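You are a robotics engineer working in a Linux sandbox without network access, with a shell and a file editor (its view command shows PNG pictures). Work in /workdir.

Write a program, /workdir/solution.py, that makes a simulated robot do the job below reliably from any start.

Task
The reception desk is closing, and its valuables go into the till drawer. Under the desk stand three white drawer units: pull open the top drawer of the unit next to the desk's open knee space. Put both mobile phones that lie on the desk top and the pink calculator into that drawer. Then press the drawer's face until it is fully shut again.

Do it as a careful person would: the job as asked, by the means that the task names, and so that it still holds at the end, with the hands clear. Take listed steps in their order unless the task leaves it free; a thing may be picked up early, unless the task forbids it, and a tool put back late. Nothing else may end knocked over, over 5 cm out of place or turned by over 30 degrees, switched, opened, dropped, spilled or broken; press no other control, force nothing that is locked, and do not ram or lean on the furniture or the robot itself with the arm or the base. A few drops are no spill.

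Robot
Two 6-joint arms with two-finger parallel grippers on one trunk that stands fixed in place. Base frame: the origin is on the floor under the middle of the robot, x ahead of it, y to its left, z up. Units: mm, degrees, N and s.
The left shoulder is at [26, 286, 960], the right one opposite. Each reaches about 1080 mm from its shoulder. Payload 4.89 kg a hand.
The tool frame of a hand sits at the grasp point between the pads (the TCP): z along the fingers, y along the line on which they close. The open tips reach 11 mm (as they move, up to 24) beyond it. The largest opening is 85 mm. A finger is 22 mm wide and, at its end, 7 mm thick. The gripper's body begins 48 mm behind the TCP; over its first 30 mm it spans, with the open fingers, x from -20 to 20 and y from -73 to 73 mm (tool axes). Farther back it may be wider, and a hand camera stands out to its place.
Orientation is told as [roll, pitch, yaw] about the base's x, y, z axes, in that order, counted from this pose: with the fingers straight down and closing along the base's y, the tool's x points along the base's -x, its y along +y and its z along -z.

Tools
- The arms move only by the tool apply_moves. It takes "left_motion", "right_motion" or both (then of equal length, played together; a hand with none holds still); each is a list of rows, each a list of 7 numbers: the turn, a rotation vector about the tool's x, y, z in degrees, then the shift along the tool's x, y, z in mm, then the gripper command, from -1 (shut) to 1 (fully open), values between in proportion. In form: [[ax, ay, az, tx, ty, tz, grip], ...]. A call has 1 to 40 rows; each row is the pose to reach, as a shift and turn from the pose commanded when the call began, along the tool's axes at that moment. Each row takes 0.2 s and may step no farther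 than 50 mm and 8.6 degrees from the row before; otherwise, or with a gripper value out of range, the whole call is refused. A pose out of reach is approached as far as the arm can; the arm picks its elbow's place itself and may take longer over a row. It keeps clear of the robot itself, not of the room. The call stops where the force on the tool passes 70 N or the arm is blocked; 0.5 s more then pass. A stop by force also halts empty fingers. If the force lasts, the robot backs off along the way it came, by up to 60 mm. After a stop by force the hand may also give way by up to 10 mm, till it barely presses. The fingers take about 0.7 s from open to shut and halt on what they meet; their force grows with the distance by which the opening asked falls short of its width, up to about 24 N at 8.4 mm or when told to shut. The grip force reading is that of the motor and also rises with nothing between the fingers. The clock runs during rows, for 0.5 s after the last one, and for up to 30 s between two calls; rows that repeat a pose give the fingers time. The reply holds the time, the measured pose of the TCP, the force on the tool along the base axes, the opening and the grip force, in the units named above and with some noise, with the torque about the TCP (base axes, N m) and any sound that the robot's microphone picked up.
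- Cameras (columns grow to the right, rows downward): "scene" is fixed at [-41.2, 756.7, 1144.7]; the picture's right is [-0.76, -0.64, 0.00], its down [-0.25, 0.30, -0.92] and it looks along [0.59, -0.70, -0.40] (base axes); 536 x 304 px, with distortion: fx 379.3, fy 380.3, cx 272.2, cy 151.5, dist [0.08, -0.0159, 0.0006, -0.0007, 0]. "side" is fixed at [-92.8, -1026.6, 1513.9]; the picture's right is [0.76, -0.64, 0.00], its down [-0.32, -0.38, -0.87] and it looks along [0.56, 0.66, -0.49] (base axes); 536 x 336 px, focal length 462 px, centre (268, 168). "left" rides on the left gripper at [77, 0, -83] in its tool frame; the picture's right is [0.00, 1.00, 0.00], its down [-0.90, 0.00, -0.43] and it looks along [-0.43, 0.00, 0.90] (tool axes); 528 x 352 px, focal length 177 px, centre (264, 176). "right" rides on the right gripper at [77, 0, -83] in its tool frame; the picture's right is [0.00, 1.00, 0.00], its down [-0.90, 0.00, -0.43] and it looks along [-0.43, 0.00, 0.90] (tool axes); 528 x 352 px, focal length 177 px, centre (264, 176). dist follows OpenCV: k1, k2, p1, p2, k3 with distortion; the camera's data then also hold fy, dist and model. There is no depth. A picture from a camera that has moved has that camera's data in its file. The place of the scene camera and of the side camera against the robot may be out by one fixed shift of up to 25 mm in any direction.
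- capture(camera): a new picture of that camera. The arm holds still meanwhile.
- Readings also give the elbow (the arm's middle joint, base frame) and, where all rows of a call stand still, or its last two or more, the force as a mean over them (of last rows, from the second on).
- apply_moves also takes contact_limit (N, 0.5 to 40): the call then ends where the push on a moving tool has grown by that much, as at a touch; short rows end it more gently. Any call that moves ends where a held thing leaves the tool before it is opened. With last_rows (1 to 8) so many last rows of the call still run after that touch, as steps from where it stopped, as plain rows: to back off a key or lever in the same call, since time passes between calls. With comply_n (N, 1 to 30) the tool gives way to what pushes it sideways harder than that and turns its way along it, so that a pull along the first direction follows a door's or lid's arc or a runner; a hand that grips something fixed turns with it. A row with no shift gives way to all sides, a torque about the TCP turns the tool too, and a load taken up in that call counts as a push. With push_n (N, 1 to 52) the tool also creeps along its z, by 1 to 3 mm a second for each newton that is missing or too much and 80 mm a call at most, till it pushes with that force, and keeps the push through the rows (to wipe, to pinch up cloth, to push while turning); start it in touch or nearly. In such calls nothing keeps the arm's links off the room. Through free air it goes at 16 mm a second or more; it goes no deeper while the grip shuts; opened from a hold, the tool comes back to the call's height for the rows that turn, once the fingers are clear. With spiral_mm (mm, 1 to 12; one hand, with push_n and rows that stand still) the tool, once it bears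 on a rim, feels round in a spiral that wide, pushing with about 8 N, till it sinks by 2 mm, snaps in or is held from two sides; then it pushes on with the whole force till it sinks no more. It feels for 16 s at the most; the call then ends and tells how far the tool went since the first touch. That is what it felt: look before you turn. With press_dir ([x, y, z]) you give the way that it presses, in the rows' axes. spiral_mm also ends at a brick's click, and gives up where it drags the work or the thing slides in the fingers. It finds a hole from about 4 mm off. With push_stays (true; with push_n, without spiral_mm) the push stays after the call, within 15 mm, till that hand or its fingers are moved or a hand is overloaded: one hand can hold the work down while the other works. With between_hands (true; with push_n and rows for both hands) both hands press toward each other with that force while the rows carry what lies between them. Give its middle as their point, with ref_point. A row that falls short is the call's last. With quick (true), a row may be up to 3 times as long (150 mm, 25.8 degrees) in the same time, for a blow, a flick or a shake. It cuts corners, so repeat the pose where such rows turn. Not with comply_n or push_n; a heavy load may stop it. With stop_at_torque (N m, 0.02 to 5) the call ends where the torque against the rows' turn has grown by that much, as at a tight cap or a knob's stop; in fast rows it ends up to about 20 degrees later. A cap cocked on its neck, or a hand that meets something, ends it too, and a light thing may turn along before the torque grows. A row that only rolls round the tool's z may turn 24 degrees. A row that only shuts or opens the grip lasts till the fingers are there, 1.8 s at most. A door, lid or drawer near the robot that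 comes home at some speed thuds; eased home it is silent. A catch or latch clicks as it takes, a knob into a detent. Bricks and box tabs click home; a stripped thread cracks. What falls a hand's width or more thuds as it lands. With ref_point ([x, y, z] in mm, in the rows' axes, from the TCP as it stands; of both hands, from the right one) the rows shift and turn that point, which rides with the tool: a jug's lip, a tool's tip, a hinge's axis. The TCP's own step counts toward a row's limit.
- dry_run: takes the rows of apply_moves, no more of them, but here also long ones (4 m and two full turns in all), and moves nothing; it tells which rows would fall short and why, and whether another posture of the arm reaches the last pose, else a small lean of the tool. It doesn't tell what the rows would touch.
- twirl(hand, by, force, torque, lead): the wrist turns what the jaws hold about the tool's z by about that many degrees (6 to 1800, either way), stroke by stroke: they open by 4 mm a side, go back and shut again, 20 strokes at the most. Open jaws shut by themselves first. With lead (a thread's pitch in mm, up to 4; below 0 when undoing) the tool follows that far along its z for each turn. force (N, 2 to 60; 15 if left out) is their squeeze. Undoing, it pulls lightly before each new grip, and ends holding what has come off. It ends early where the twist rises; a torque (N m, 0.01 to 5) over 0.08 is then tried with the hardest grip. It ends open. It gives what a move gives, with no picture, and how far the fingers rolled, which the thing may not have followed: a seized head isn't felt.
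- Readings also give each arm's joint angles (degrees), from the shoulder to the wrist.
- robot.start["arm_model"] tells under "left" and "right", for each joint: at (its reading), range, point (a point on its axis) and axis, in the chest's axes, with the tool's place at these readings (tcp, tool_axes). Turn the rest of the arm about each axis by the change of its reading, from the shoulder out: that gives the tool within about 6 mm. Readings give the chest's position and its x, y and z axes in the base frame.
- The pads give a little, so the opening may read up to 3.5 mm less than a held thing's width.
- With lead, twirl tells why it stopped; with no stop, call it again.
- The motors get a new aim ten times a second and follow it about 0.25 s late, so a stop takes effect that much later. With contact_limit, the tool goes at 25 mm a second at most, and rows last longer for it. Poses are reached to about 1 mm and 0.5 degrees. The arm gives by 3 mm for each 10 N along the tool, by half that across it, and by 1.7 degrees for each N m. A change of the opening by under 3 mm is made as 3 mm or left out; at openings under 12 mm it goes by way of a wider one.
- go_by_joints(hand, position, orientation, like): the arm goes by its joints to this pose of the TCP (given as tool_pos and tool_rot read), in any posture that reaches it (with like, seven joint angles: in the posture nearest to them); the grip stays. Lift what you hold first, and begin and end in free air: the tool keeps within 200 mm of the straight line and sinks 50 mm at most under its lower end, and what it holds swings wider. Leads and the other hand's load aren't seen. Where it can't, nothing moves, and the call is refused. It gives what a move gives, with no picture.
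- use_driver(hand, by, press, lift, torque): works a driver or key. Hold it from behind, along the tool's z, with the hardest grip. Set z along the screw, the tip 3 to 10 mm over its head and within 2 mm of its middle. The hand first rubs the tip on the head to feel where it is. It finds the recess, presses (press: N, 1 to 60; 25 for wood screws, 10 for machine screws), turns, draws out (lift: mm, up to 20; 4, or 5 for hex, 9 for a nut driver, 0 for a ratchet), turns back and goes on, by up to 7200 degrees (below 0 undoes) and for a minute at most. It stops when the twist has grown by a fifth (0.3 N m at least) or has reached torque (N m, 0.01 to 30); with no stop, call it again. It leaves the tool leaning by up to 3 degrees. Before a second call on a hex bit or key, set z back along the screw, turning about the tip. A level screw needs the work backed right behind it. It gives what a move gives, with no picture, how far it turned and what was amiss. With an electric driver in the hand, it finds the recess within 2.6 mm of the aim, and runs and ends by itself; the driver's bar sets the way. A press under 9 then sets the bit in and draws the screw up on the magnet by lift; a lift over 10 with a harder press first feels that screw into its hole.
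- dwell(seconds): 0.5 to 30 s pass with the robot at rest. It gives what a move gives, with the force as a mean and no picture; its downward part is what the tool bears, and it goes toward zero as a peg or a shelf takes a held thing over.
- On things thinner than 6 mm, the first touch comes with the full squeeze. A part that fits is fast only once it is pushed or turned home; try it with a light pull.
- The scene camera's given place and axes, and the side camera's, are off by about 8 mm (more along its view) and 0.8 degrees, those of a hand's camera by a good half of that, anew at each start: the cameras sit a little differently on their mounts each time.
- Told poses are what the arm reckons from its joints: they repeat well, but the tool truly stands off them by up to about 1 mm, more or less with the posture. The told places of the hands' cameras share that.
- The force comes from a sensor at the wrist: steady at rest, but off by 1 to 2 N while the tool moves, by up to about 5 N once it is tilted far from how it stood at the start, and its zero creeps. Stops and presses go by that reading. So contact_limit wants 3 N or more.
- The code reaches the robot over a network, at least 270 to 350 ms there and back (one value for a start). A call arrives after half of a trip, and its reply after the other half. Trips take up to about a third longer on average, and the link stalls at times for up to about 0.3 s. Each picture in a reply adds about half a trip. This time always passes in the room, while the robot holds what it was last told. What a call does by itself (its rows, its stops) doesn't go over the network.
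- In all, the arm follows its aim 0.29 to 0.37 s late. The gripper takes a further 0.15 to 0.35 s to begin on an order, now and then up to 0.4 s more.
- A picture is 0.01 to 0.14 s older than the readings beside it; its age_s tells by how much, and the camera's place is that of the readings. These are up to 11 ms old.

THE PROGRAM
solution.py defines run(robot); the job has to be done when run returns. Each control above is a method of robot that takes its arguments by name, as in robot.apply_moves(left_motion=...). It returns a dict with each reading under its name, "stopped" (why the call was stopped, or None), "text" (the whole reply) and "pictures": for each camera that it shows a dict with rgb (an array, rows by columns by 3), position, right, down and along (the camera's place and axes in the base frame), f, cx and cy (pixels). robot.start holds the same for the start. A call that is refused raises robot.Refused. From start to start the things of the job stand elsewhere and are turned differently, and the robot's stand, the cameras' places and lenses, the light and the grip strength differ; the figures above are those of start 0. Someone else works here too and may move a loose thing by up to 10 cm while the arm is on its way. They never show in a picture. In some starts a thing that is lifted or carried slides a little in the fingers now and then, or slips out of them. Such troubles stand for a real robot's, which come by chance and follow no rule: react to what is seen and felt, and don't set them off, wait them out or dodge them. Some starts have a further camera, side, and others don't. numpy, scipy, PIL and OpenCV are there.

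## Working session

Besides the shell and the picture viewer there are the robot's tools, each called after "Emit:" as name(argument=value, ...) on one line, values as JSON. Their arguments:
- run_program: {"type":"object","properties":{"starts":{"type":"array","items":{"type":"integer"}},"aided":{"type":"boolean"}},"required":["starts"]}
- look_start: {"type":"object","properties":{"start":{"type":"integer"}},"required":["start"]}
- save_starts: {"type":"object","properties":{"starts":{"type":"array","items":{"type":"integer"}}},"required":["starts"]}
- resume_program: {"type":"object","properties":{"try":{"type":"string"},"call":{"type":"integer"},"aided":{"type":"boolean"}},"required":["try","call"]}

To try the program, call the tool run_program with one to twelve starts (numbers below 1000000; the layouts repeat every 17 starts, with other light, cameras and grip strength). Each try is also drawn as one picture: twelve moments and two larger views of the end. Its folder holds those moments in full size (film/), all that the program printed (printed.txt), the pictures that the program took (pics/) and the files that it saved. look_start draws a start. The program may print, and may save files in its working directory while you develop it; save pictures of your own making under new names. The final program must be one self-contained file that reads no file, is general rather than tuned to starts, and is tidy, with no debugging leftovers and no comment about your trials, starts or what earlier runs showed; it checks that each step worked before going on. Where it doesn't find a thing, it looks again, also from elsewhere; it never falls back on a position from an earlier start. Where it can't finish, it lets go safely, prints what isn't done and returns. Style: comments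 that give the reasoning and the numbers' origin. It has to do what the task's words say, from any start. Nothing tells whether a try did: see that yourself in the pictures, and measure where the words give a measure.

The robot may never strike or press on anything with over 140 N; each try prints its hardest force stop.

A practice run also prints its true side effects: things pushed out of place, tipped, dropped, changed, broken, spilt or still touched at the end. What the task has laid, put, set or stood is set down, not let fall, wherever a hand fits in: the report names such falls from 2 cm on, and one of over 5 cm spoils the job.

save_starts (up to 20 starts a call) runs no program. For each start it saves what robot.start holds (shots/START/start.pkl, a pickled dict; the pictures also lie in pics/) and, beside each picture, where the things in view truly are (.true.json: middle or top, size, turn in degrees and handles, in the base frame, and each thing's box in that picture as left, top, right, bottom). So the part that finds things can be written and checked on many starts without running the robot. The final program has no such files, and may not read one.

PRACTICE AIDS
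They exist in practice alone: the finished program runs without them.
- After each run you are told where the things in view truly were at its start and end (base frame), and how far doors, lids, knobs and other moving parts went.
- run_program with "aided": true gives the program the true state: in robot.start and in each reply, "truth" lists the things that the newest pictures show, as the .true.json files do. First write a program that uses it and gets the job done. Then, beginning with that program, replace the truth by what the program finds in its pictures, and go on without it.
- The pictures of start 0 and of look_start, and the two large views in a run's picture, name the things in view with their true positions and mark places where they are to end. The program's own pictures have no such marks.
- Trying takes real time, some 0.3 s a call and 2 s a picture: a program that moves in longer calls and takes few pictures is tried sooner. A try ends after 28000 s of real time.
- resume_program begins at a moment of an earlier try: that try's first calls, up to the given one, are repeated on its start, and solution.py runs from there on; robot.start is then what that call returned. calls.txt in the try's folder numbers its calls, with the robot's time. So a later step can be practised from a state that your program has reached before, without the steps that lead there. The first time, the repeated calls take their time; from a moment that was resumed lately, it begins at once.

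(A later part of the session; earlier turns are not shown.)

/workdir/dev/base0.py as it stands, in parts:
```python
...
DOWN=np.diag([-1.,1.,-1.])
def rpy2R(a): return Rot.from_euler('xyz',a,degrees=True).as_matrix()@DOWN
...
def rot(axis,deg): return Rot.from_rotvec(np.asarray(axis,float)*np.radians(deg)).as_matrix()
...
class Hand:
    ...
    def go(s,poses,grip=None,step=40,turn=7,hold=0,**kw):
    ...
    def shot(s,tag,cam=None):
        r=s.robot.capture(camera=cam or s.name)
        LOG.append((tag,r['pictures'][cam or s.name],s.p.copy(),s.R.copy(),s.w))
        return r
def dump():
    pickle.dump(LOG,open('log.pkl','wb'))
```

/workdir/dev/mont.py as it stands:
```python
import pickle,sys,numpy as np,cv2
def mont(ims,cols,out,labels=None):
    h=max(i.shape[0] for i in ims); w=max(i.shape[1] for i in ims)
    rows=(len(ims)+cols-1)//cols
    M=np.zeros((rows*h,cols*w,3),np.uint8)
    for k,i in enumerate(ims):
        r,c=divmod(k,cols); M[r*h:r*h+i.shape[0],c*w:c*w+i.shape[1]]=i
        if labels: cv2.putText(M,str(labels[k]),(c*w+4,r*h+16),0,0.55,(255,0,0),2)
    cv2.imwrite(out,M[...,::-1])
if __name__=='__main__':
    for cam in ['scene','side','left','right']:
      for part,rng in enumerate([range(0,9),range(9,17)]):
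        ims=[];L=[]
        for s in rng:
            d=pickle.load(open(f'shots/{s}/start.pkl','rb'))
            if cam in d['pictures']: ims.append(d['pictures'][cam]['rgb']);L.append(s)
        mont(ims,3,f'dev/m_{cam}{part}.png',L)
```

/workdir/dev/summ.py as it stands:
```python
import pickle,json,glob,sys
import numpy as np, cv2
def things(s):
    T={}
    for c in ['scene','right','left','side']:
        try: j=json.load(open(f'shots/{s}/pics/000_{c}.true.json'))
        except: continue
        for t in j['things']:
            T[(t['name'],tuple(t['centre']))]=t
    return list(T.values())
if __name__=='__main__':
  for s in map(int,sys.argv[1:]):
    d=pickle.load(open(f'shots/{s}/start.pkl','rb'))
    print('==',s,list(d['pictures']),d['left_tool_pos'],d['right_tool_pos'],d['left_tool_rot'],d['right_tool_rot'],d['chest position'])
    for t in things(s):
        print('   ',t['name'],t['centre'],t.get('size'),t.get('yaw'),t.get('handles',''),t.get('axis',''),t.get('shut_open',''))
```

```bash
cd /workdir; ls runs/002_start0 runs/002_start0/pics | head -60; head -c 3500 runs/002_start0/printed.txt; head -5 runs/002_start0/calls.txt | cut -c1-200; python3 - <<'E'
import pickle,sys
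sys.path.insert(0,'dev')
from mont import mont
L=pickle.load(open('runs/002_start0/log.pkl','rb'))
mont([l[1]['rgb'] for l in L[:8]],3,'dev/a.png',[f'{i} {l[0]}' for i,l in enumerate(L[:8])])
mont([l[1]['rgb'] for l in L[8:]],3,'dev/b.png',[f'{i+8} {l[0]}' for i,l in enumerate(L[8:])])
E
```

```text
runs/002_start0:
calls.txt
film
film.png
log.pkl
pics
printed.txt
solution.py

runs/002_start0/pics:
000_left.json
000_left.png
000_right.json
000_right.png
000_scene.json
000_scene.png
000_side.json
000_side.png
002_left.json
002_left.png
004_left.json
004_left.png
007_left.json
007_left.png
009_left.json
009_left.png
010_side.json
010_side.png
012_scene.json
012_scene.png
014_left.json
014_left.png
015_side.json
015_side.png
018_right.json
018_right.png
020_right.json
020_right.png
023_right.json
023_right.png
025_right.json
025_right.png
028_right.json
028_right.png
030_right.json
030_right.png
033_right.json
033_right.png
035_right.json
035_right.png
038_right.json
038_right.png
040_right.json
040_right.png
041_side.json
041_side.png
[632. 230. 570.]
['Refused', 'start']
left t 1.7 p [449.7 230.2 950.3] err [-0.3  0.2  0.3] aerr [-0.1  -0.3  -0.02] F [-0.2 -0.1  0.1] w 85.1 0.1 q [8.8, -7.8, 0.0, 130.2, 132.6, 91.4, 8.6] stop None []
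time: 1.7
left_tool_pos: [449.7, 230.2, 950.3]
left_tool_rot: [-0.1, -10.3, 0.0]
left_contact_force: [-0.2, -0.1, 0.1]
left_ft_torque: [0.02, -0.04, 0.0]
left_gripper_width: 85.1
left_grip_force: 0.1
left_joint angles: [8.8, -7.8, 0.0, 130.2, 132.6, 91.4, 8.6]
left_elbow: [1.9, 421.8, 1381.0]
right_tool_pos: [527.2, -297.6, 1028.9]
right_tool_rot: [0.0, 0.0, 0.0]
right_contact_force: [0.0, 0.1, 0.3]
right_ft_torque: [-0.02, 0.0, -0.01]
right_gripper_width: 85.1
right_grip_force: 0.1
right_joint angles: [-1.4, -1.5, 0.0, 108.4, 106.9, 90.0, -1.5]
right_elbow: [49.1, -413.0, 1385.1]
left joints allow a turn about the tool's z of: [180.0, -160.0]
chest position: [0.0, -0.1, 960.3]
chest axes: [[1.0, 0.0001, 0.0001], [-0.0001, 1.0, 0.0], [-0.0001, 0.0, 1.0]]
dict_keys(['stopped', 'text', 'time', 'left_tool_pos', 'left_tool_rot', 'left_contact_force', 'left_ft_torque', 'left_gripper_width', 'left_grip_force', 'left_joint angles', 'left_elbow', 'right_tool_pos', 'right_tool_rot', 'right_contact_force', 'right_ft_torque', 'right_gripper_width', 'right_grip_force', 'right_joint angles', 'right_elbow', "left joints allow a turn about the tool's z of", 'chest position', 'chest axes', 'truth', 'pictures'])
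taken
dict_keys(['stopped', 'text', 'taken', 'truth', 'pictures'])
left t 4.1 p [450.5 230.2 800.7] err [0.5 0.2 0.7] aerr [ 0.09 -0.1   0.04] F [ 0.4  0.  -0.1] w 85.1 0.0 q [10.6, 19.4, 0.0, 148.0, 192.1, 94.5, 9.6] stop None []
left t 6.5 p [479.9 230.  680.4] err [-0.1  0.   0.4] aerr [0.08 0.3  0.06] F [ 0.2  0.6 -0.3] w 85.1 0.0 q [11.5, 61.2, 0.0, 141.7, 242.0, 97.4, 8.8] stop None []
left t 10.9 p [540.1 229.8 662.1] err [ 0.  -0.2  0.2] aerr [0.1 0.  0.1] F [-0.2  0.3 -0.6] w 43.3 0.1 q [10.0, 65.5, 0.0, 132.4, 242.4, 97.2, 97.1] stop None []
left t 14.0 p [589.  230.2 612.6] err [-0.6  0.2  0.2] aerr [0.1 0.1 0.1] F [-0.1  0.3 -0.4] w 42.9 0.1 q [8.7, 71.5, 0.0, 122.0, 238.0, 96.3, 96.2] stop None []
right t 17.5 p [ 699.6 -400.  1079.9] err [-0.4  0.  -0.1] aerr [ 0.1  0.1 -0. ] F [-0.2  0.1 -0.2] w 85.1 0.1 q [-10.3, 18.7, 0.0, 77.2, 95.8, 90.0, -10.3] stop None []
right t 20.0 p [ 849.4 -399.6 1079.5] err [-0.6  0.4 -0.5] aerr [0.  0.1 0. ] F [0.2 0.2 0. ] w 85.1 0.0 q [-8.3, 43.0, 0.0, 39.5, 82.4, 90.0, -8.3] stop None []
right t 22.5 p [ 849.6 -249.8 1079.9] err [-0.4  0.2 -0.1] aerr [-0.1  0.   0. ] F [ 0.  -0.1 -0.3] w 85.1 0.1 q [2.6, 47.1, 0.0, 32.2, 79.3, 90.1, 2.6] stop None []
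right t 25.8 p [ 850.2 -550.1 1080.1] err [ 0.2 -0.1  0.1] aerr [0.1 0.  0. ] F [-0.2  0.  -0.4] w 85.1 0.2 q [-19.0, 45.4, 0.0, 35.2, 80.6, 89.9, -19.0] stop None []
right t 28.2 p [ 800.  -400.2 1079.8] err [ 0.  -0.2 -0.2] aerr [-0.1   0.1  -0.03] F [-0.5 -0.2  0.1] w 85.1 0.0 q [-9.7, 25.1, 0.0, 73.2, 112.9, 87.7, -9.3] stop None []
right t 32.5 p [ 800.3 -400.  1080.1] err [0.3 0.  0.1] aerr [ 0.1  0.2 -0.2] F [ 0.   0.5 -0.1] w 85.1 0.1 q [-8.9, 33.9, 0.0, 54.6, 88.4, 90.0, -98.7] stop None []
right t 39.4 p [ 799.8 -400.3 1080. ] err [-0.2 -0.3  0. ] aerr [-0.1 -0.  -0. ] F [0.  0.2 0.1] w 85.1 0.1 q [-8.9, 33.7, 0.0, 55.0, 88.8, 90.1, 81.1] stop None []
right t 43.6 p [ 799.6 -299.6  899.7] err [-0.4  0.4 -0.3] aerr [ 0.1  0.1 -0.1] F [-0.1  0.1  0.4] w 85.1 0.0 q [-1.1, 40.0, 0.0, 71.5, 111.4, 89.9, -1.0] stop None []
right t 46.7 p [ 799.6 -1 1.7 s apply_moves
2 2.1 s capture
3 4.1 s apply_moves
4 4.4 s capture
5 6.5 s apply_moves
```

View /workdir/dev/a.png

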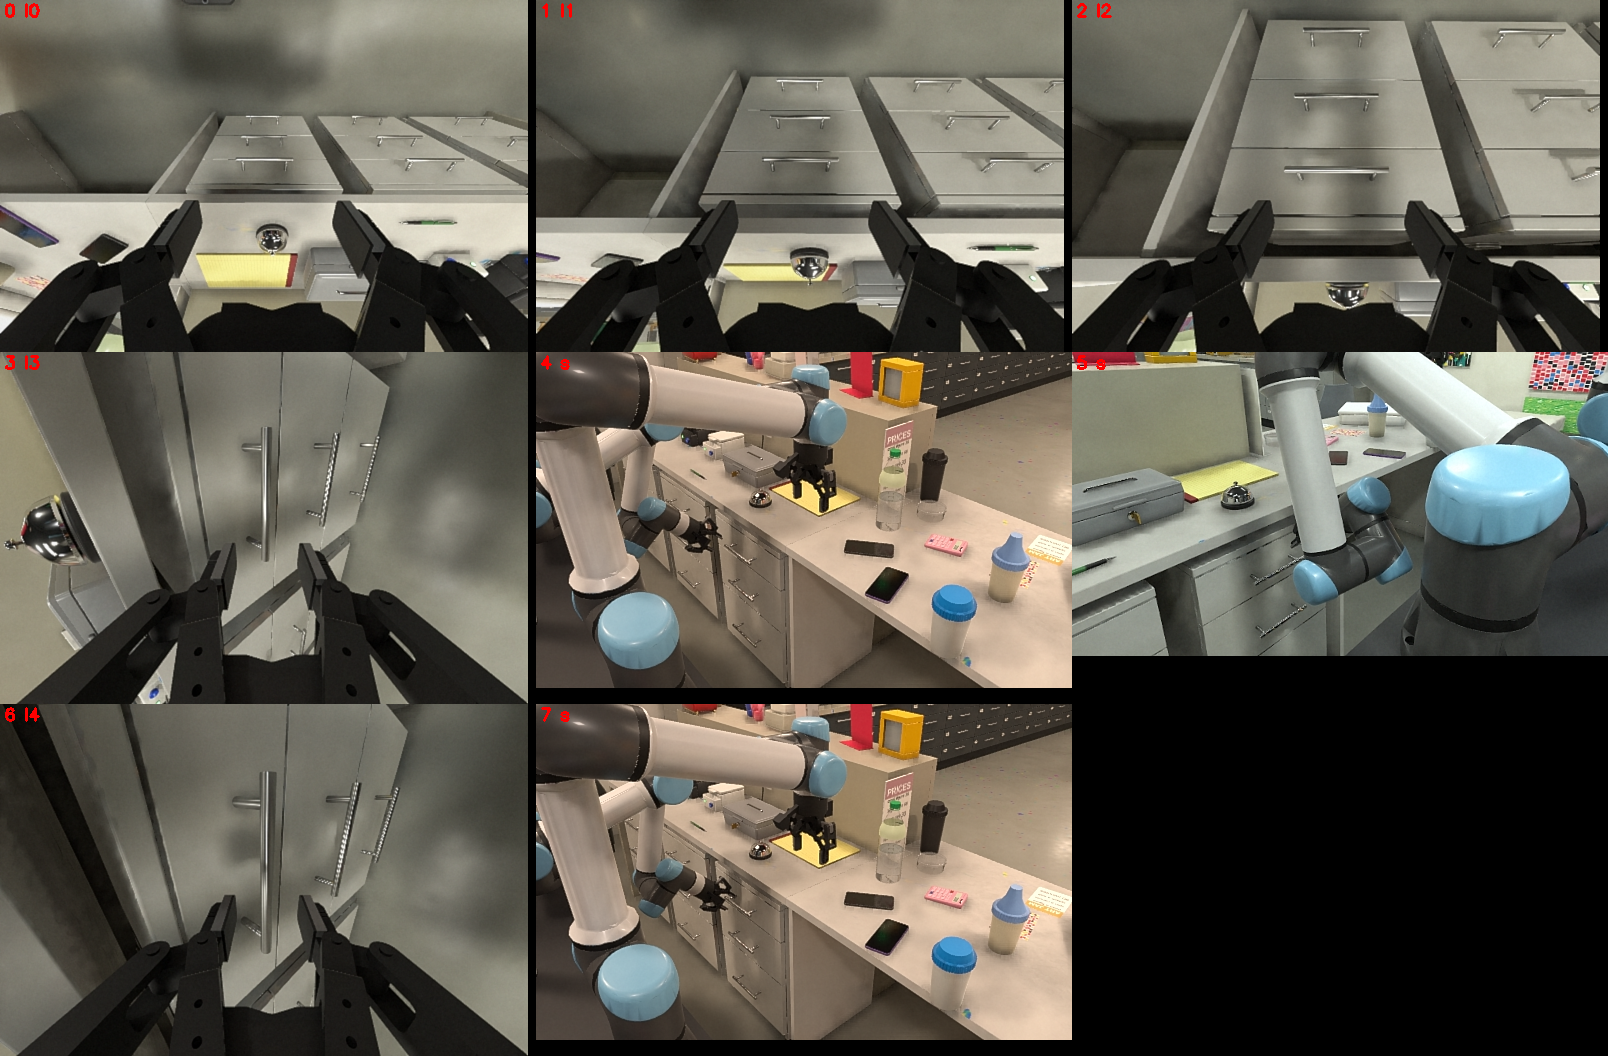

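View /workdir/dev/b.png

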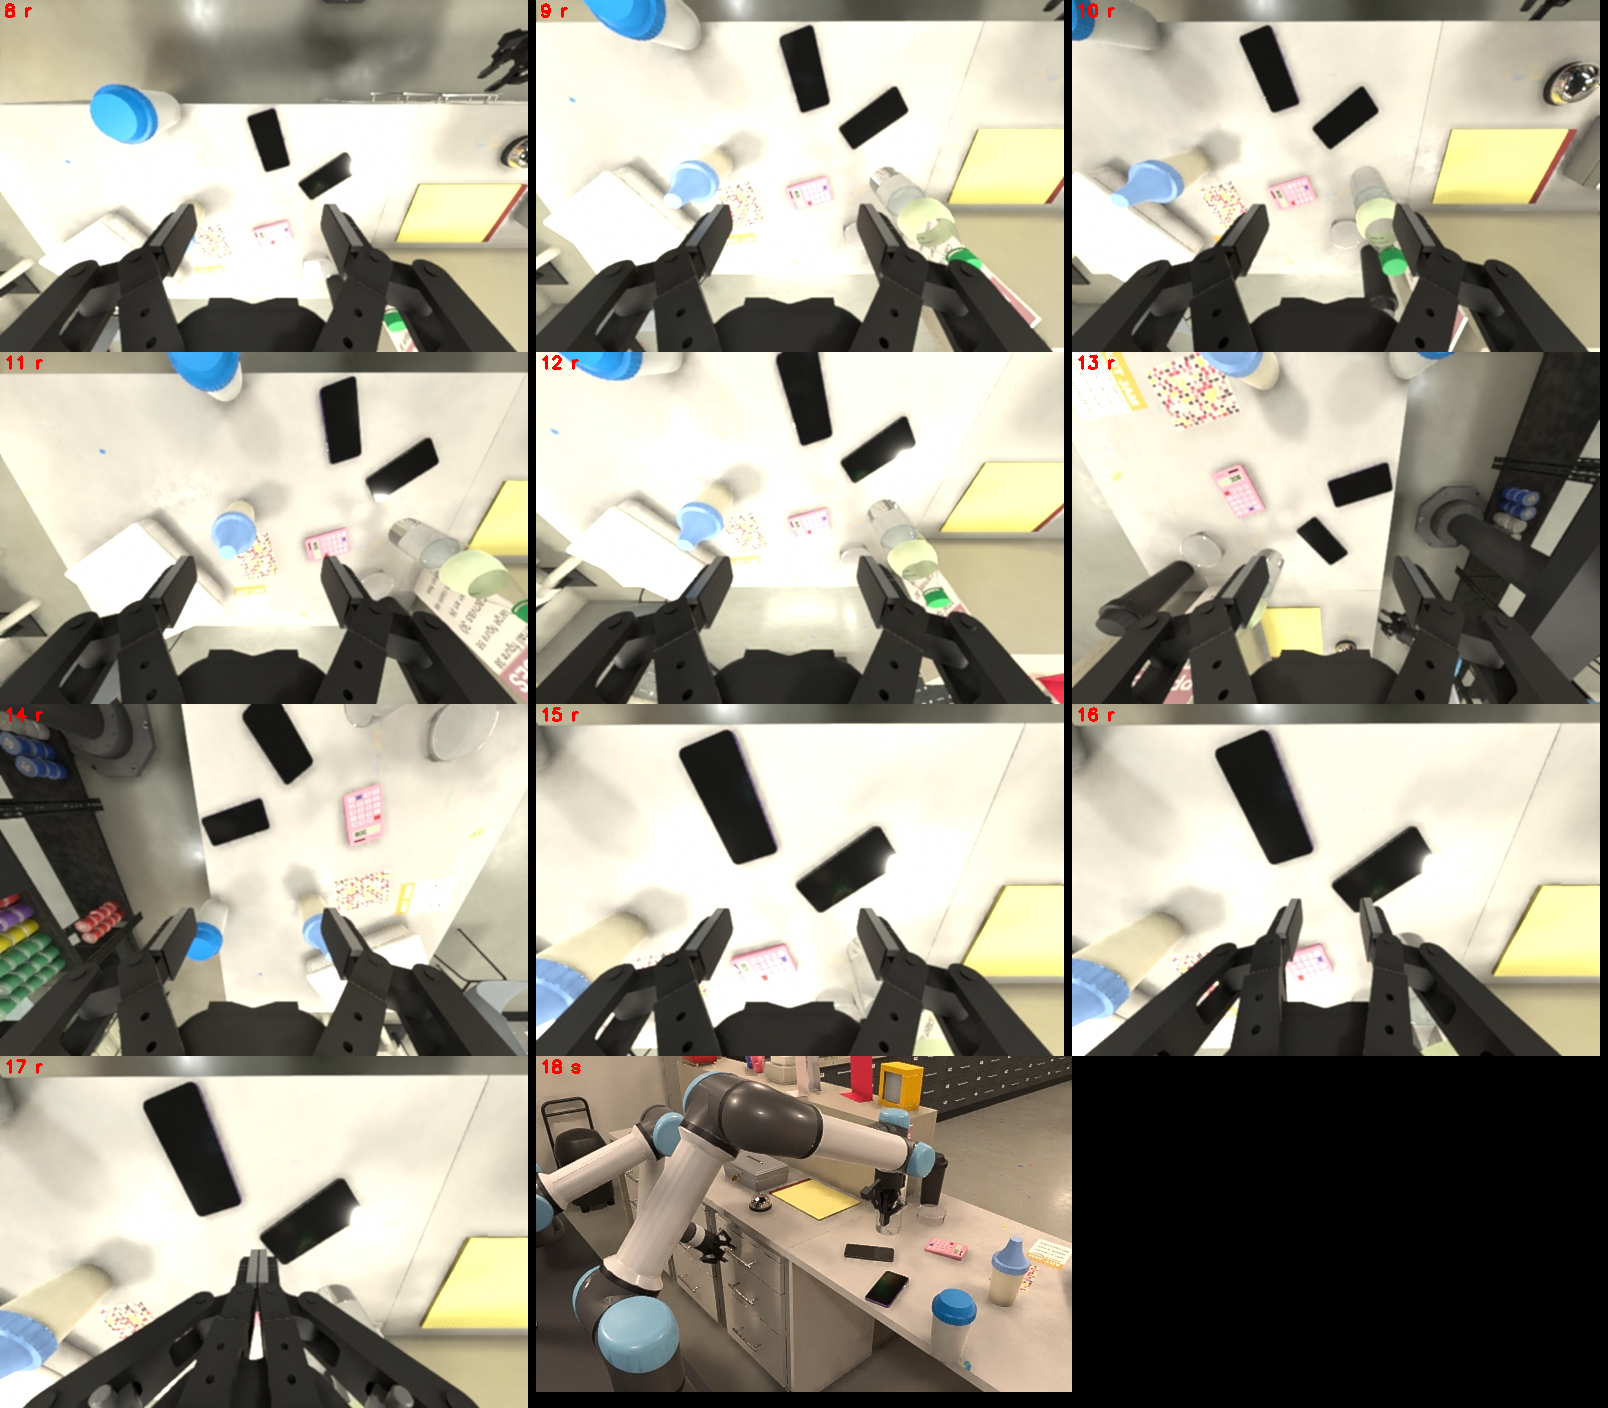

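```bash
cd /workdir; cat > dev/geo.py <<'E'
import numpy as np, cv2
def ray(c,u,v):
    fy=c.get('fy',c['f']); x=(u-c['cx'])/c['f']; y=(v-c['cy'])/fy
    if 'dist' in c:
        x,y=cv2.undistortPoints(np.array([[[x,y]]],float),np.eye(3),np.array(c['dist'],float))[0,0]
    return np.array(c['along'])+x*np.array(c['right'])+y*np.array(c['down'])
def onplane(c,u,v,axis,val):
    d=ray(c,u,v); p=np.array(c['position']); return (p+d*(val-p[axis])/d[axis]).round(1)
def tri(obs):
    A=np.zeros((3,3));b=np.zeros(3)
    for c,u,v in obs:
        d=ray(c,u,v); d/=np.linalg.norm(d); M=np.eye(3)-np.outer(d,d); A+=M; b+=M@np.array(c['position'])
    return np.linalg.solve(A,b).round(1)
def proj(c,P):
    d=np.asarray(P,float)-np.array(c['position']); z=d@c['along']; x=d@c['right']/z; y=d@c['down']/z
    if 'dist' in c:
        k=c['dist']; r=x*x+y*y; s=1+k[0]*r+k[1]*r*r; x=x*s;y=y*s
    return np.stack([c['cx']+c['f']*x,c['cy']+c.get('fy',c['f'])*y],-1)
def crop(rgb,x0,y0,x1,y1,s,out=None,grid=20,gamma=1):
    im=cv2.resize(rgb[y0:y1,x0:x1],None,fx=s,fy=s,interpolation=cv2.INTER_CUBIC)
    if gamma!=1: im=(255*(im/255.)**gamma).astype(np.uint8)
    im=im.copy()
    if grid:
      for x in range(-(-x0//grid)*grid,x1,grid): cv2.line(im,(int((x-x0+.5)*s),0),(int((x-x0+.5)*s),8),(255,0,0),1); cv2.putText(im,str(x),(int((x-x0)*s),20),0,0.4,(255,0,0),1)
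      for y in range(-(-y0//grid)*grid,y1,grid): cv2.line(im,(0,int((y-y0+.5)*s)),(8,int((y-y0+.5)*s)),(255,0,0),1); cv2.putText(im,str(y),(10,int((y-y0)*s)+5),0,0.4,(255,0,0),1)
    if out: cv2.imwrite(out,im[...,::-1])
    return im
E
python3 - <<'E'
import pickle,sys
sys.path.insert(0,'dev')
from geo import *
L=pickle.load(open('runs/002_start0/log.pkl','rb'))
c0,c1,c2=[L[i][1] for i in range(3)]
print('handle ends',tri([(c0,241,161),(c1,762-536,161),(c2,1284-1072,170)]),tri([(c0,293,161),(c1,838-536,160),(c2,1389-1072,170)]))
for n,(u,v) in dict(top_r=(1211-1072,215),top_l=(1460-1072,215),bot_r=(1231-1072,148),bot_l=(1441-1072,148),unit_top=(1211-1072,231),b2=(1250-1072,79),b3=(1267-1072,20)).items(): print(n,onplane(c2,u,v,0,662))
print('edge',tri([(c0,264,203),(c1,264,234),(c2,264,281)]))
d3=pickle.load(open('shots/3/start.pkl','rb'))['pictures']['scene']
d1=pickle.load(open('shots/1/start.pkl','rb'))['pictures']['scene']
print('plate corners',onplane(d3,323,519-304,2,797),onplane(d3,449,539-304,2,797),onplane(d1,928-536,193,2,797), onplane(d1,928-536,222,0,160))
d=pickle.load(open('shots/10/start.pkl','rb'))['pictures']['side']
print(onplane(d,879-536,92,2,797),onplane(d,993-536,318,2,797),onplane(d,1063-536,306,2,797))
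d=pickle.load(open('shots/5/start.pkl','rb'))['pictures']['side']
print(onplane(d,1243-1072,549-336,2,797),onplane(d,1168-1072,554-336,2,797))
E
```

```text
handle ends [625.9 152.  568.1] [630.5 317.4 563.4]
top_r [662.   22.6 630.4]
top_l [662.  436.8 631.9]
bot_r [662.   23.6 498.2]
bot_l [662.  438.5 499.5]
unit_top [662.   30.1 656.1]
b2 [662.   21.1 297.7]
b3 [662.   20.1  30. ]
edge [647.2 230.2 724.9]
plate corners [162.  564.7 797. ] [-127.4  536.8  797. ] [147.  496.3 797. ] [160.  306.9 662.5]
[ 177.1 -553.9  797. ] [118.4 568.1 797. ] [-105.9  560.4  797. ]
[ 170.  -480.8  797. ] [-130.5 -438.7  797. ]
```

```bash
cd /workdir
cat > dev/kin0.py <<'E'
import numpy as np
from scipy.spatial.transform import Rotation as Rot
BASE=np.array([60.,-420.,960.]); A2,A3,D4,D5,D6=425.,392.,134.,100.,242.
def ik(p,R):
    z=R[:,2]; W=np.asarray(p,float)-D6*z-BASE
    r=np.hypot(W[0],W[1])
    if r<D4: return None
    q1=np.arctan2(W[1],W[0])-np.arcsin(D4/r)
    u=np.array([np.cos(q1),np.sin(q1),0]); v=np.array([-u[1],u[0],0]); Z=np.array([0,0,1.])
    d=-np.arcsin(np.clip(z@v,-1,1))
    a=-np.cross(v,z)/np.cos(d)
    phi=np.arctan2(-a[2],a@u)
    w1=W-D4*v-D5*a
    h,k=w1@u,w1[2]; c=(h*h+k*k-A2**2-A3**2)/(2*A2*A3)
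    if abs(c)>1: return None
    q4=np.arccos(c); q2=np.arctan2(h,k)-np.arctan2(A3*np.sin(q4),A2+A3*c)
    q5=q2+q4-phi
    q7=np.arctan2(-R[:,0]@np.cross(z,a),-R[:,0]@a)
    return np.degrees([q1,q2,0,q4,q5,np.pi/2+d,q7]).round(1)
if __name__=='__main__':
    from base0 import *
    print(ik([800,-400.2,1079.8],rpy2R([0,-15,0])),[-9.7, 25.1, 0.0, 73.2, 112.9, 87.7, -9.3])
    print(ik([800,-400,1080],rpy2R([0,0,90])),[-8.9, 33.9, 0.0, 54.6, 88.4, 90.0, -98.7])
    for y0 in (130,280):
      for x in (632,480,400): print(y0,x,ik([x,y0,570],rot(Y,-42)@rpy2R([0,0,90])))
      for x in (500,300,260): print(y0,x,ik([x,y0-100,615],rpy2R([0,0,90])))
      for x in (350,560): print('place',y0,x,ik([x,y0+100,520],rpy2R([0,0,0])))
      for x in (662,500): print('push',y0,x,ik([x,y0-140,570],rpy2R([0,-45,0])))
E
cd dev; python3 kin0.py; cd ..
cat > dev/ex2.py <<'E'
def run(robot):
    L=Hand(robot,'left'); H=Hand(robot,'right')
    tr={t['name']:t for t in robot.start['truth']}
    h=np.array(tr['top supplies pedestal drawer']['handles'][0]); print(h)
    L.go([((L.p[0],L.p[1],1100),DOWN),((450,700,1100),DOWN)])
    H.go([((500,-200,1050),DOWN),((480,h[1]-60,950),rpy2R([0,-10,0]))]); H.shot('look')
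    H.go([((470,h[1],790),rpy2R([0,-25,0]))]); H.shot('look')
    Rg=rot(Y,-42)@rpy2R([0,0,90]); z=Rg[:,2]
    H.go([(h-z*130,Rg)],grip=-0.1); H.shot('pre')
    H.go([(h-z*50,Rg)]); H.shot('pre')
    H.go([(h+z*0,Rg)],step=10,contact_limit=8); H.shot('at')
    H.go([(H.cp,Rg)],grip=-1); H.shot('grip'); H.shot('s','side')
    for k in range(3):
        H.go([(H.cp-X*5,Rg)],step=5,hold=2)
    H.go([(H.cp-X*135,Rg)],step=12,hold=2); H.shot('s','side')
    H.go([(H.cp,Rg)],grip=-0.1,hold=2)
    H.go([(H.cp-z*60,Rg)])
    H.go([((470,h[1]-50,760),rpy2R([0,0,90]))],grip=0); H.shot('in'); H.shot('s','side')
    H.go([((520,h[1],800),rpy2R([0,0,0]))]); H.shot('in')
    H.go([((600,h[1],860),rpy2R([0,10,0]))]); H.shot('in')
    dump()
E
cat dev/base0.py dev/ex2.py > solution.py
```

```text
[ -9.7  25.    0.   73.4 113.2  87.5  -9.4] [-9.7, 25.1, 0.0, 73.2, 112.9, 87.7, -9.3]
[ -8.9  33.8   0.   55.   88.7  90.  -98.9] [-8.9, 33.9, 0.0, 54.6, 88.4, 90.0, -98.7]
130 632 [ 42.   78.4   0.   75.4 187.5 116.6 -56.2]
130 480 [ 52.1  73.4   0.   92.1 194.5 121.9 -46.3]
130 400 [ 58.7  71.7   0.   98.3 195.1 124.9 -39.3]
130 500 [ 33.4  54.    0.  100.1 154.1  90.  -56.6]
130 300 [ 46.7  48.4   0.  120.7 169.1  90.  -43.3]
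130 260 [ 50.2  48.    0.  123.5 171.5  90.  -39.8]
place 130 350 [ 55.1  70.7   0.   79.  149.7  90.   55.1]
place 130 560 [ 43.   81.    0.   51.4 132.4  90.   43. ]
push 130 662 [ 30.6  76.8   0.   90.  207.5 111.1  22.7]
push 130 500 [ 40.9  74.7   0.  108.  219.7 117.6  31.5]
280 632 [ 50.1  89.3   0.   43.3 162.6 120.9 -48.3]
280 480 [ 59.4  80.5   0.   64.7 169.8 125.2 -38.5]
280 400 [ 65.   77.7   0.   71.5 169.9 127.3 -32.1]
280 500 [ 43.4  62.7   0.   76.9 139.5  90.  -46.6]
280 300 [ 56.2  55.1   0.   97.  152.1  90.  -33.8]
280 260 [ 59.3  54.2   0.   99.5 153.8  90.  -30.7]
place 280 350 [ 61.   85.5   0.   40.6 126.1  90.   61. ]
place 280 560 None
push 280 662 [ 41.5  81.6   0.   68.9 187.3 117.9  32. ]
push 280 500 [ 51.9  75.7   0.   88.1 195.4 123.8  42. ]
```

Emit:
run_program(starts=[4], aided=true)

```text
start 4: the program ran to its end; ended at 46 s after 28 calls; force stops 0; side effects: none; picture: runs/003_start4/film.png
truly, at the start (base frame, mm): top supplies pedestal drawer middle [813.0, 280.0, 556.0], slid to 0.0 (shut 0.0, open 325.0); mobile phone middle [1034.0, -337.0, 734.0], turned -106.0 degrees; mobile phone middle [719.0, -218.0, 734.0], turned -33.0 degrees; calculator middle [782.0, -501.0, 738.0], turned 138.0 degrees; desk bell middle [760.0, 300.0, 761.0], turned -90.0 degrees; shaker cup lid middle [660.0, -575.0, 867.0], turned 90.0 degrees; shaker cup middle [660.0, -575.0, 798.0], turned 90.0 degrees; lid middle [991.0, -116.0, 993.0], turned 90.0 degrees; water bottle middle [991.0, -116.0, 864.0], turned 90.0 degrees
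truly, at the end (base frame, mm): top supplies pedestal drawer middle [663.0, 280.0, 556.0], slid to 149.2 (shut 0.0, open 325.0); mobile phone middle [1034.0, -337.0, 734.0], turned -106.0 degrees; top supplies pedestal drawer inside top [719.0, 280.0, 537.0], turned -90.0 degrees; mobile phone middle [719.0, -218.0, 734.0], turned -33.0 degrees; calculator middle [782.0, -501.0, 738.0], turned 138.0 degrees; desk bell middle [760.0, 300.0, 761.0], turned -90.0 degrees; cash box key middle [813.0, 535.0, 760.0], turned to -0.0 degrees (shut 0.0, open 90.0); notepad middle [960.0, 230.0, 734.0], turned 0.0 degrees; cash box lid middle [897.0, 530.0, 806.0], turned to -0.0 degrees (shut 0.0, open 105.0); cash box middle [900.0, 530.0, 756.0], turned -90.0 degrees; pen middle [710.0, 680.0, 735.0], turned -90.0 degrees
truly, parts that move: top supplies pedestal drawer slides from 0 (shut) to 325 (open) mm: 0 at the start, 0 to 149.2 on the way, 149.2 at the end; cash box key turns from 0 (shut) to 90 (open) degrees: -0 at the start, -0 to -0 on the way, -0 at the end; middle supplies pedestal drawer slides from 0 (shut) to 325 (open) mm: 0 at the start, 0 to 0 on the way, 0 at the end; cash box lid turns from 0 (shut) to 105 (open) degrees: -0 at the start, -0 to -0 on the way, -0 at the end
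one []
right t 8.5 p [479.9 220.1 949.7] err [-0.1  0.1 -0.3] aerr [-0.1   0.1  -0.22] F [-1.3  0.3  0.4] w 85.2 0.0 q [49.1, 37.5, 0.0, 70.3, 114.3, 97.6, 48.8] stop None []
right t 10.9 p [470.5 280.3 790.3] err [0.5 0.3 0.3] aerr [ 0.09  0.3  -0.16] F [-0.9  1.   0.1] w 85.2 0.1 q [56.1, 53.0, 0.0, 73.0, 140.4, 110.3, 53.7] stop None []
right t 15.3 p [544.9 279.7 666.8] err [-0.1 -0.3  0.2] aerr [-0.1  0.1 -0. ] F [-2.5  1.5  0.4] w 37.9 0.1 q [55.2, 72.3, 0.0, 65.1, 164.3, 123.4, -43.0] stop None []
right t 17.4 p [598.3 280.  607.3] err [-0.2  0.   0.1] aerr [-0.1  0.2 -0. ] F [-1.8  1.2  0.3] w 37.9 0.1 q [52.0, 82.1, 0.0, 53.3, 164.1, 121.8, -46.3] stop None []
right t 20.9 p [632.6 279.7 570.2] err [ 0.6 -0.3  0.2] aerr [-0.1  0.2 -0. ] F [-2.3  1.2  0.3] w 37.9 0.0 q [50.1, 89.2, 0.0, 43.3, 162.4, 120.8, -48.4] stop None []
right t 23.2 p [632.4 279.8 570. ] err [ 0.4 -0.2  0. ] aerr [-0.1  0.2 -0. ] F [-2.4  2.1  0.5] w 11.5 31.2 q [50.1, 89.2, 0.0, 43.3, 162.4, 120.8, -48.3] stop None []
right t 25.7 p [631.3 279.7 569.9] err [ 4.3 -0.3 -0.1] aerr [-0.   0.1 -0. ] F [8.6 4.7 0.2] w 11.5 31.0 q [50.2, 89.1, 0.0, 43.6, 162.6, 120.9, -48.2] stop None []
right t 27.3 p [629.9 279.8 570.3] err [ 7.9 -0.2  0.3] aerr [-0.  -0.  -0.1] F [18.2  7.4 -0.2] w 11.5 30.2 q [50.3, 89.0, 0.0, 43.9, 162.8, 121.0, -48.1] stop None []
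right t 28.9 p [622.  279.7 570.3] err [ 5.  -0.3  0.3] aerr [-0.  0.  0.] F [11.2  5.  -0.3] w 11.5 30.5 q [50.7, 88.4, 0.0, 45.4, 163.5, 121.2, -47.7] stop None []
right t 32.7 p [483.2 280.  570.3] err [1.2 0.  0.3] aerr [0.1 0.1 0.1] F [1.1 1.2 0.9] w 11.3 30.7 q [59.1, 80.5, 0.0, 64.5, 169.9, 124.8, -38.9] stop None []
right t 35.3 p [482.  279.9 570.2] err [ 0.  -0.1  0.2] aerr [0.1 0.1 0.1] F [-1.9  1.7  0.6] w 37.9 0.1 q [59.2, 80.5, 0.0, 64.6, 169.9, 124.9, -38.7] stop None []
right t 36.6 p [441.9 279.8 614.2] err [ 0.  -0.2 -0.4] aerr [0.2 0.1 0.1] F [-1.8  1.5  0.4] w 37.9 0.0 q [62.0, 73.7, 0.0, 72.0, 168.8, 126.0, -35.7] stop None []
right t 39.0 p [470.3 229.8 760.3] err [ 0.3 -0.2  0.3] aerr [-0.1  0.   0. ] F [ 0.2  0.4 -0.4] w 43.2 0.1 q [47.7, 51.7, 0.0, 72.7, 124.4, 90.1, -42.3] stop None []
right t 43.6 p [520.1 279.9 800.6] err [ 0.1 -0.1  0.6] aerr [-0. -0.  0.] F [0.1 0.3 0. ] w 43.2 0.0 q [47.5, 58.2, 0.0, 52.9, 111.1, 90.0, 47.5] stop None []
right t 45.7 p [599.8 279.9 859.8] err [-0.2 -0.1 -0.2] aerr [-0.1  -0.    0.12] F [ 1.1  0.2 -0.3] w 43.2 0.1 q [41.8, 76.0, 0.0, 6.8, 75.3, 83.5, 41.2] stop None []
```

```bash
cd /workdir; cat > dev/showlog.py <<'E'
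import pickle,sys
sys.path.insert(0,'/workdir/dev')
from mont import mont
L=pickle.load(open(sys.argv[1]+'/log.pkl','rb'))
idx=[int(a) for a in sys.argv[2:]] or range(len(L))
mont([L[i][1]['rgb'] for i in idx],3,'/workdir/dev/a.png',[f'{i} {L[i][0]}' for i in idx])
E
python3 dev/showlog.py runs/003_start4 0 1 2 4 7 8 9 10 11
```

```text
(no output)
```

View /workdir/dev/a.png

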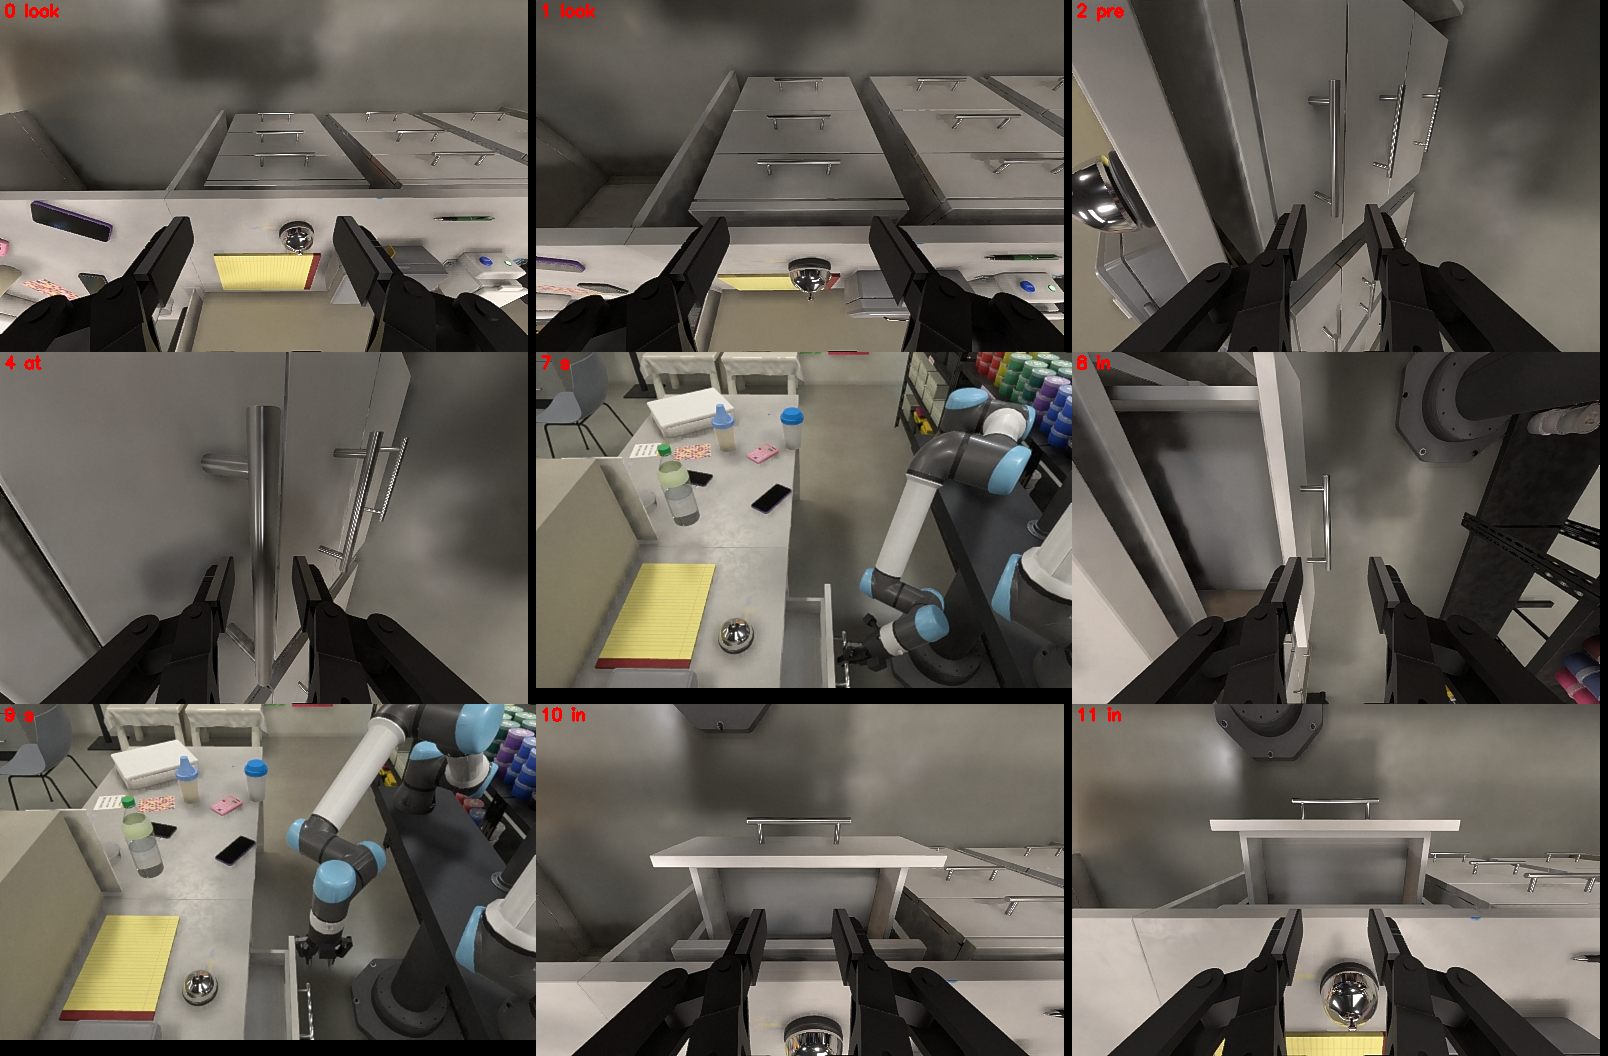

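```bash
cd /workdir; python3 - <<'E'
import pickle,sys
sys.path.insert(0,'dev')
from geo import *
from mont import mont
from base0 import *
ims=[]
for s,cam,h in [(3,'side','right'),(2,'side','left'),(6,'scene','right'),(13,'side','right'),(8,'scene','right'),(4,'side','left')]:
    d=pickle.load(open(f'shots/{s}/start.pkl','rb')); c=d['pictures'][cam]
    p=np.array(d[h+'_tool_pos']); R=rpy2R(d[h+'_tool_rot'])
    u,v=proj(c,p+R@[20,0,-70]); x0=int(max(0,u-65)); y0=int(max(0,v-65))
    im=crop(c['rgb'],x0,y0,x0+130,y0+130,4,grid=0,gamma=0.6)
    for q in [(0,0,0),(77,0,-83),(0,73,-48),(0,-73,-48),(0,0,-142),(110,0,-83),(77,0,-120),(77,0,-50)]:
        a=(proj(c,p+R@q)-[x0,y0]+.5)*4; cv2.circle(im,(int(a[0]),int(a[1])),3,(255,0,0),-1)
    ims.append(im)
mont(ims,3,'dev/a.png')
from kin0 import ik
from summ import things
for s in range(17):
    out=[]
    for t in things(s):
        if t['name'] in('mobile phone','calculator'):
            c=np.array(t['centre'],float); c[2]=742
            R=rpy2R([0,0,t['yaw']-90]); res=[]
            for off in (0,0.3*t['size'][1]):
              best=None
              for th in sorted(range(-60,61,2),key=abs):
                for sg in (1,-1):
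                    q=ik(c+R[:,0]*off*sg,R@rot(Y,th))
                    if q is not None and q[3]>8 and best is None: best=abs(th)
              res.append(best)
            if res[0]!=0: out.append((t['name'][:4],t['centre'][:2],t['yaw'],res))
    print(s,out)
E
```

```text
0 [('calc', [1032.0, -368.0], -162.0, [None, None])]
1 [('calc', [1030.0, -335.0], -57.0, [14, 6])]
2 []
3 [('mobi', [1037.0, -458.0], 64.0, [16, 4])]
4 [('mobi', [1034.0, -337.0], -106.0, [16, 4])]
5 []
6 [('mobi', [1106.0, -459.0], -125.0, [None, 30])]
7 [('mobi', [1004.0, -310.0], 122.0, [8, 0])]
8 []
9 [('calc', [985.0, -290.0], -53.0, [4, 0])]
10 []
11 []
12 [('mobi', [1051.0, -550.0], 85.0, [20, 8]), ('calc', [1029.0, -421.0], 29.0, [28, 18])]
13 [('mobi', [1115.0, -346.0], -81.0, [44, 24])]
14 [('mobi', [1076.0, -520.0], -102.0, [28, 14])]
15 [('mobi', [1034.0, -447.0], 85.0, [14, 2])]
16 [('mobi', [1009.0, -469.0], -125.0, [8, 0])]
```

View /workdir/dev/a.png

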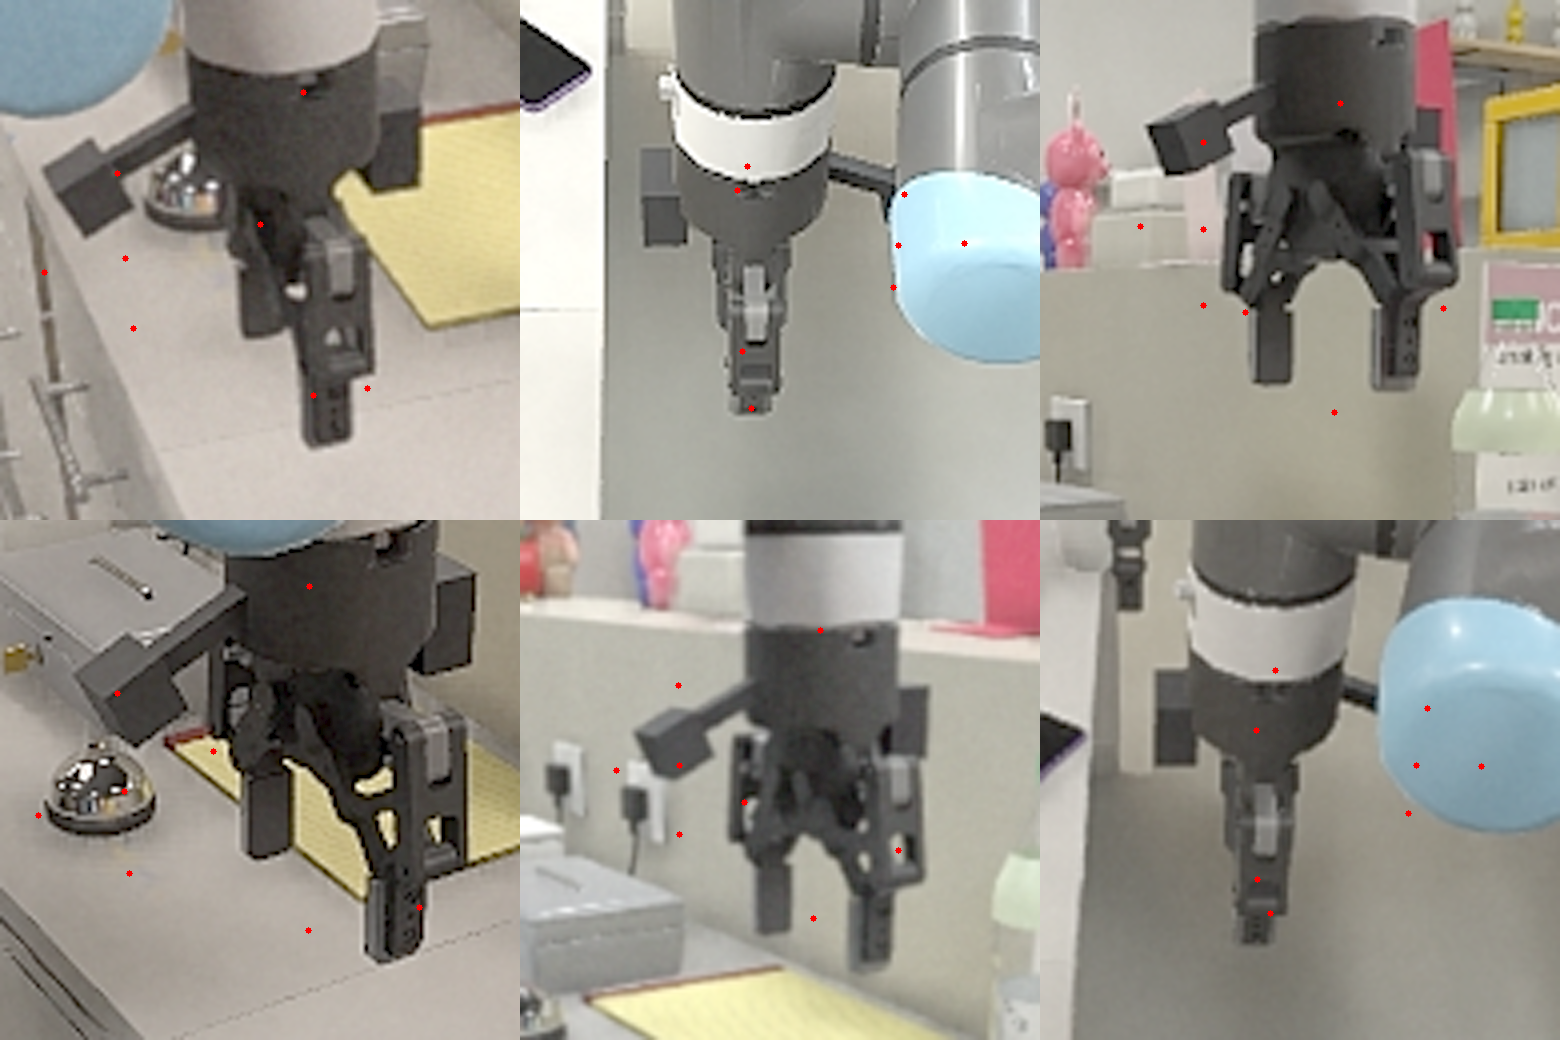

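```bash
cd /workdir
cat > dev/ex3.py <<'E'
def probe(H,tag,d,dist):
    p0=H.cp.copy(); r=H.go([(p0+np.array(d)*dist,H.cR)],step=2,contact_limit=3)
    print('PROBE',tag,H.p,H.F); H.go([(p0,H.cR)])
def run(robot):
    H=Hand(robot,'right'); y0=280; V=rpy2R([0,0,90])
    H.go([((480,y0-60,800),DOWN),((520,y0-60,720),V)],grip=0.2); H.shot('a')
    H.go([((524,y0-60,660),V)]); H.shot('b')
    H.go([((524,y0-60,630),V)],step=5,contact_limit=5); H.shot('c')
    H.go([(H.cp,V)],grip=-1,comply_n=3); H.shot('d')
    H.go([(H.cp-X*160,V)],step=12,hold=2)
    H.go([(H.cp-X*25,V)],step=3,contact_limit=6)
    H.go([(H.cp+X*2,V)],hold=2)
    H.go([(H.cp,V)],grip=0.2,hold=2)
    H.go([(H.cp+Z*100,V)])
    H.go([((480,y0,850),DOWN)],grip=1); H.shot('open')
    H.go([((560,y0,800),DOWN)]); H.shot('open')
    H.go([((480,y0,760),DOWN)],grip=-1); H.shot('open')
    H.go([((480,y0,590),DOWN)]); probe(H,'floor',-Z,50)
    H.go([((480,y0-110,600),DOWN)]); probe(H,'right wall',-Y,70)
    H.go([((480,y0+110,600),DOWN)]); probe(H,'left wall',Y,70)
    H.go([((480,y0,680),DOWN),((480,y0-160,670),DOWN)]); probe(H,'wall top',-Z,60)
    H.go([((480,y0-60,700),DOWN),((352,y0-60,680),DOWN)]); probe(H,'front top',-Z,50)
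    H.go([((400,y0-60,680),DOWN),((400,y0-60,635),DOWN)]); probe(H,'front inner',-X,50)
    H.go([((400,y0-60,700),DOWN),((300,y0-140,700),DOWN),((300,y0-140,635),DOWN)]); probe(H,'front outer',X,50)
    H.go([((300,y0-140,720),DOWN),((560,y0-140,720),DOWN),((610,y0-140,735),DOWN)]); probe(H,'desk edge',X,50)
    H.go([((610,y0-140,790),DOWN),((700,y0-300,780),DOWN)]); probe(H,'desk closed',-Z,50)
    for g in (0,0.72,0.88,1):
        H.go([(H.cp,DOWN)],grip=g,hold=3); probe(H,f'desk {g}',-Z,50)
    dump()
E
cat dev/base0.py dev/ex3.py > solution.py; tail -3 runs/003_start4/calls.txt
```

```text
26 43.9 s capture
27 45.7 s apply_moves
28 46.0 s capture
```

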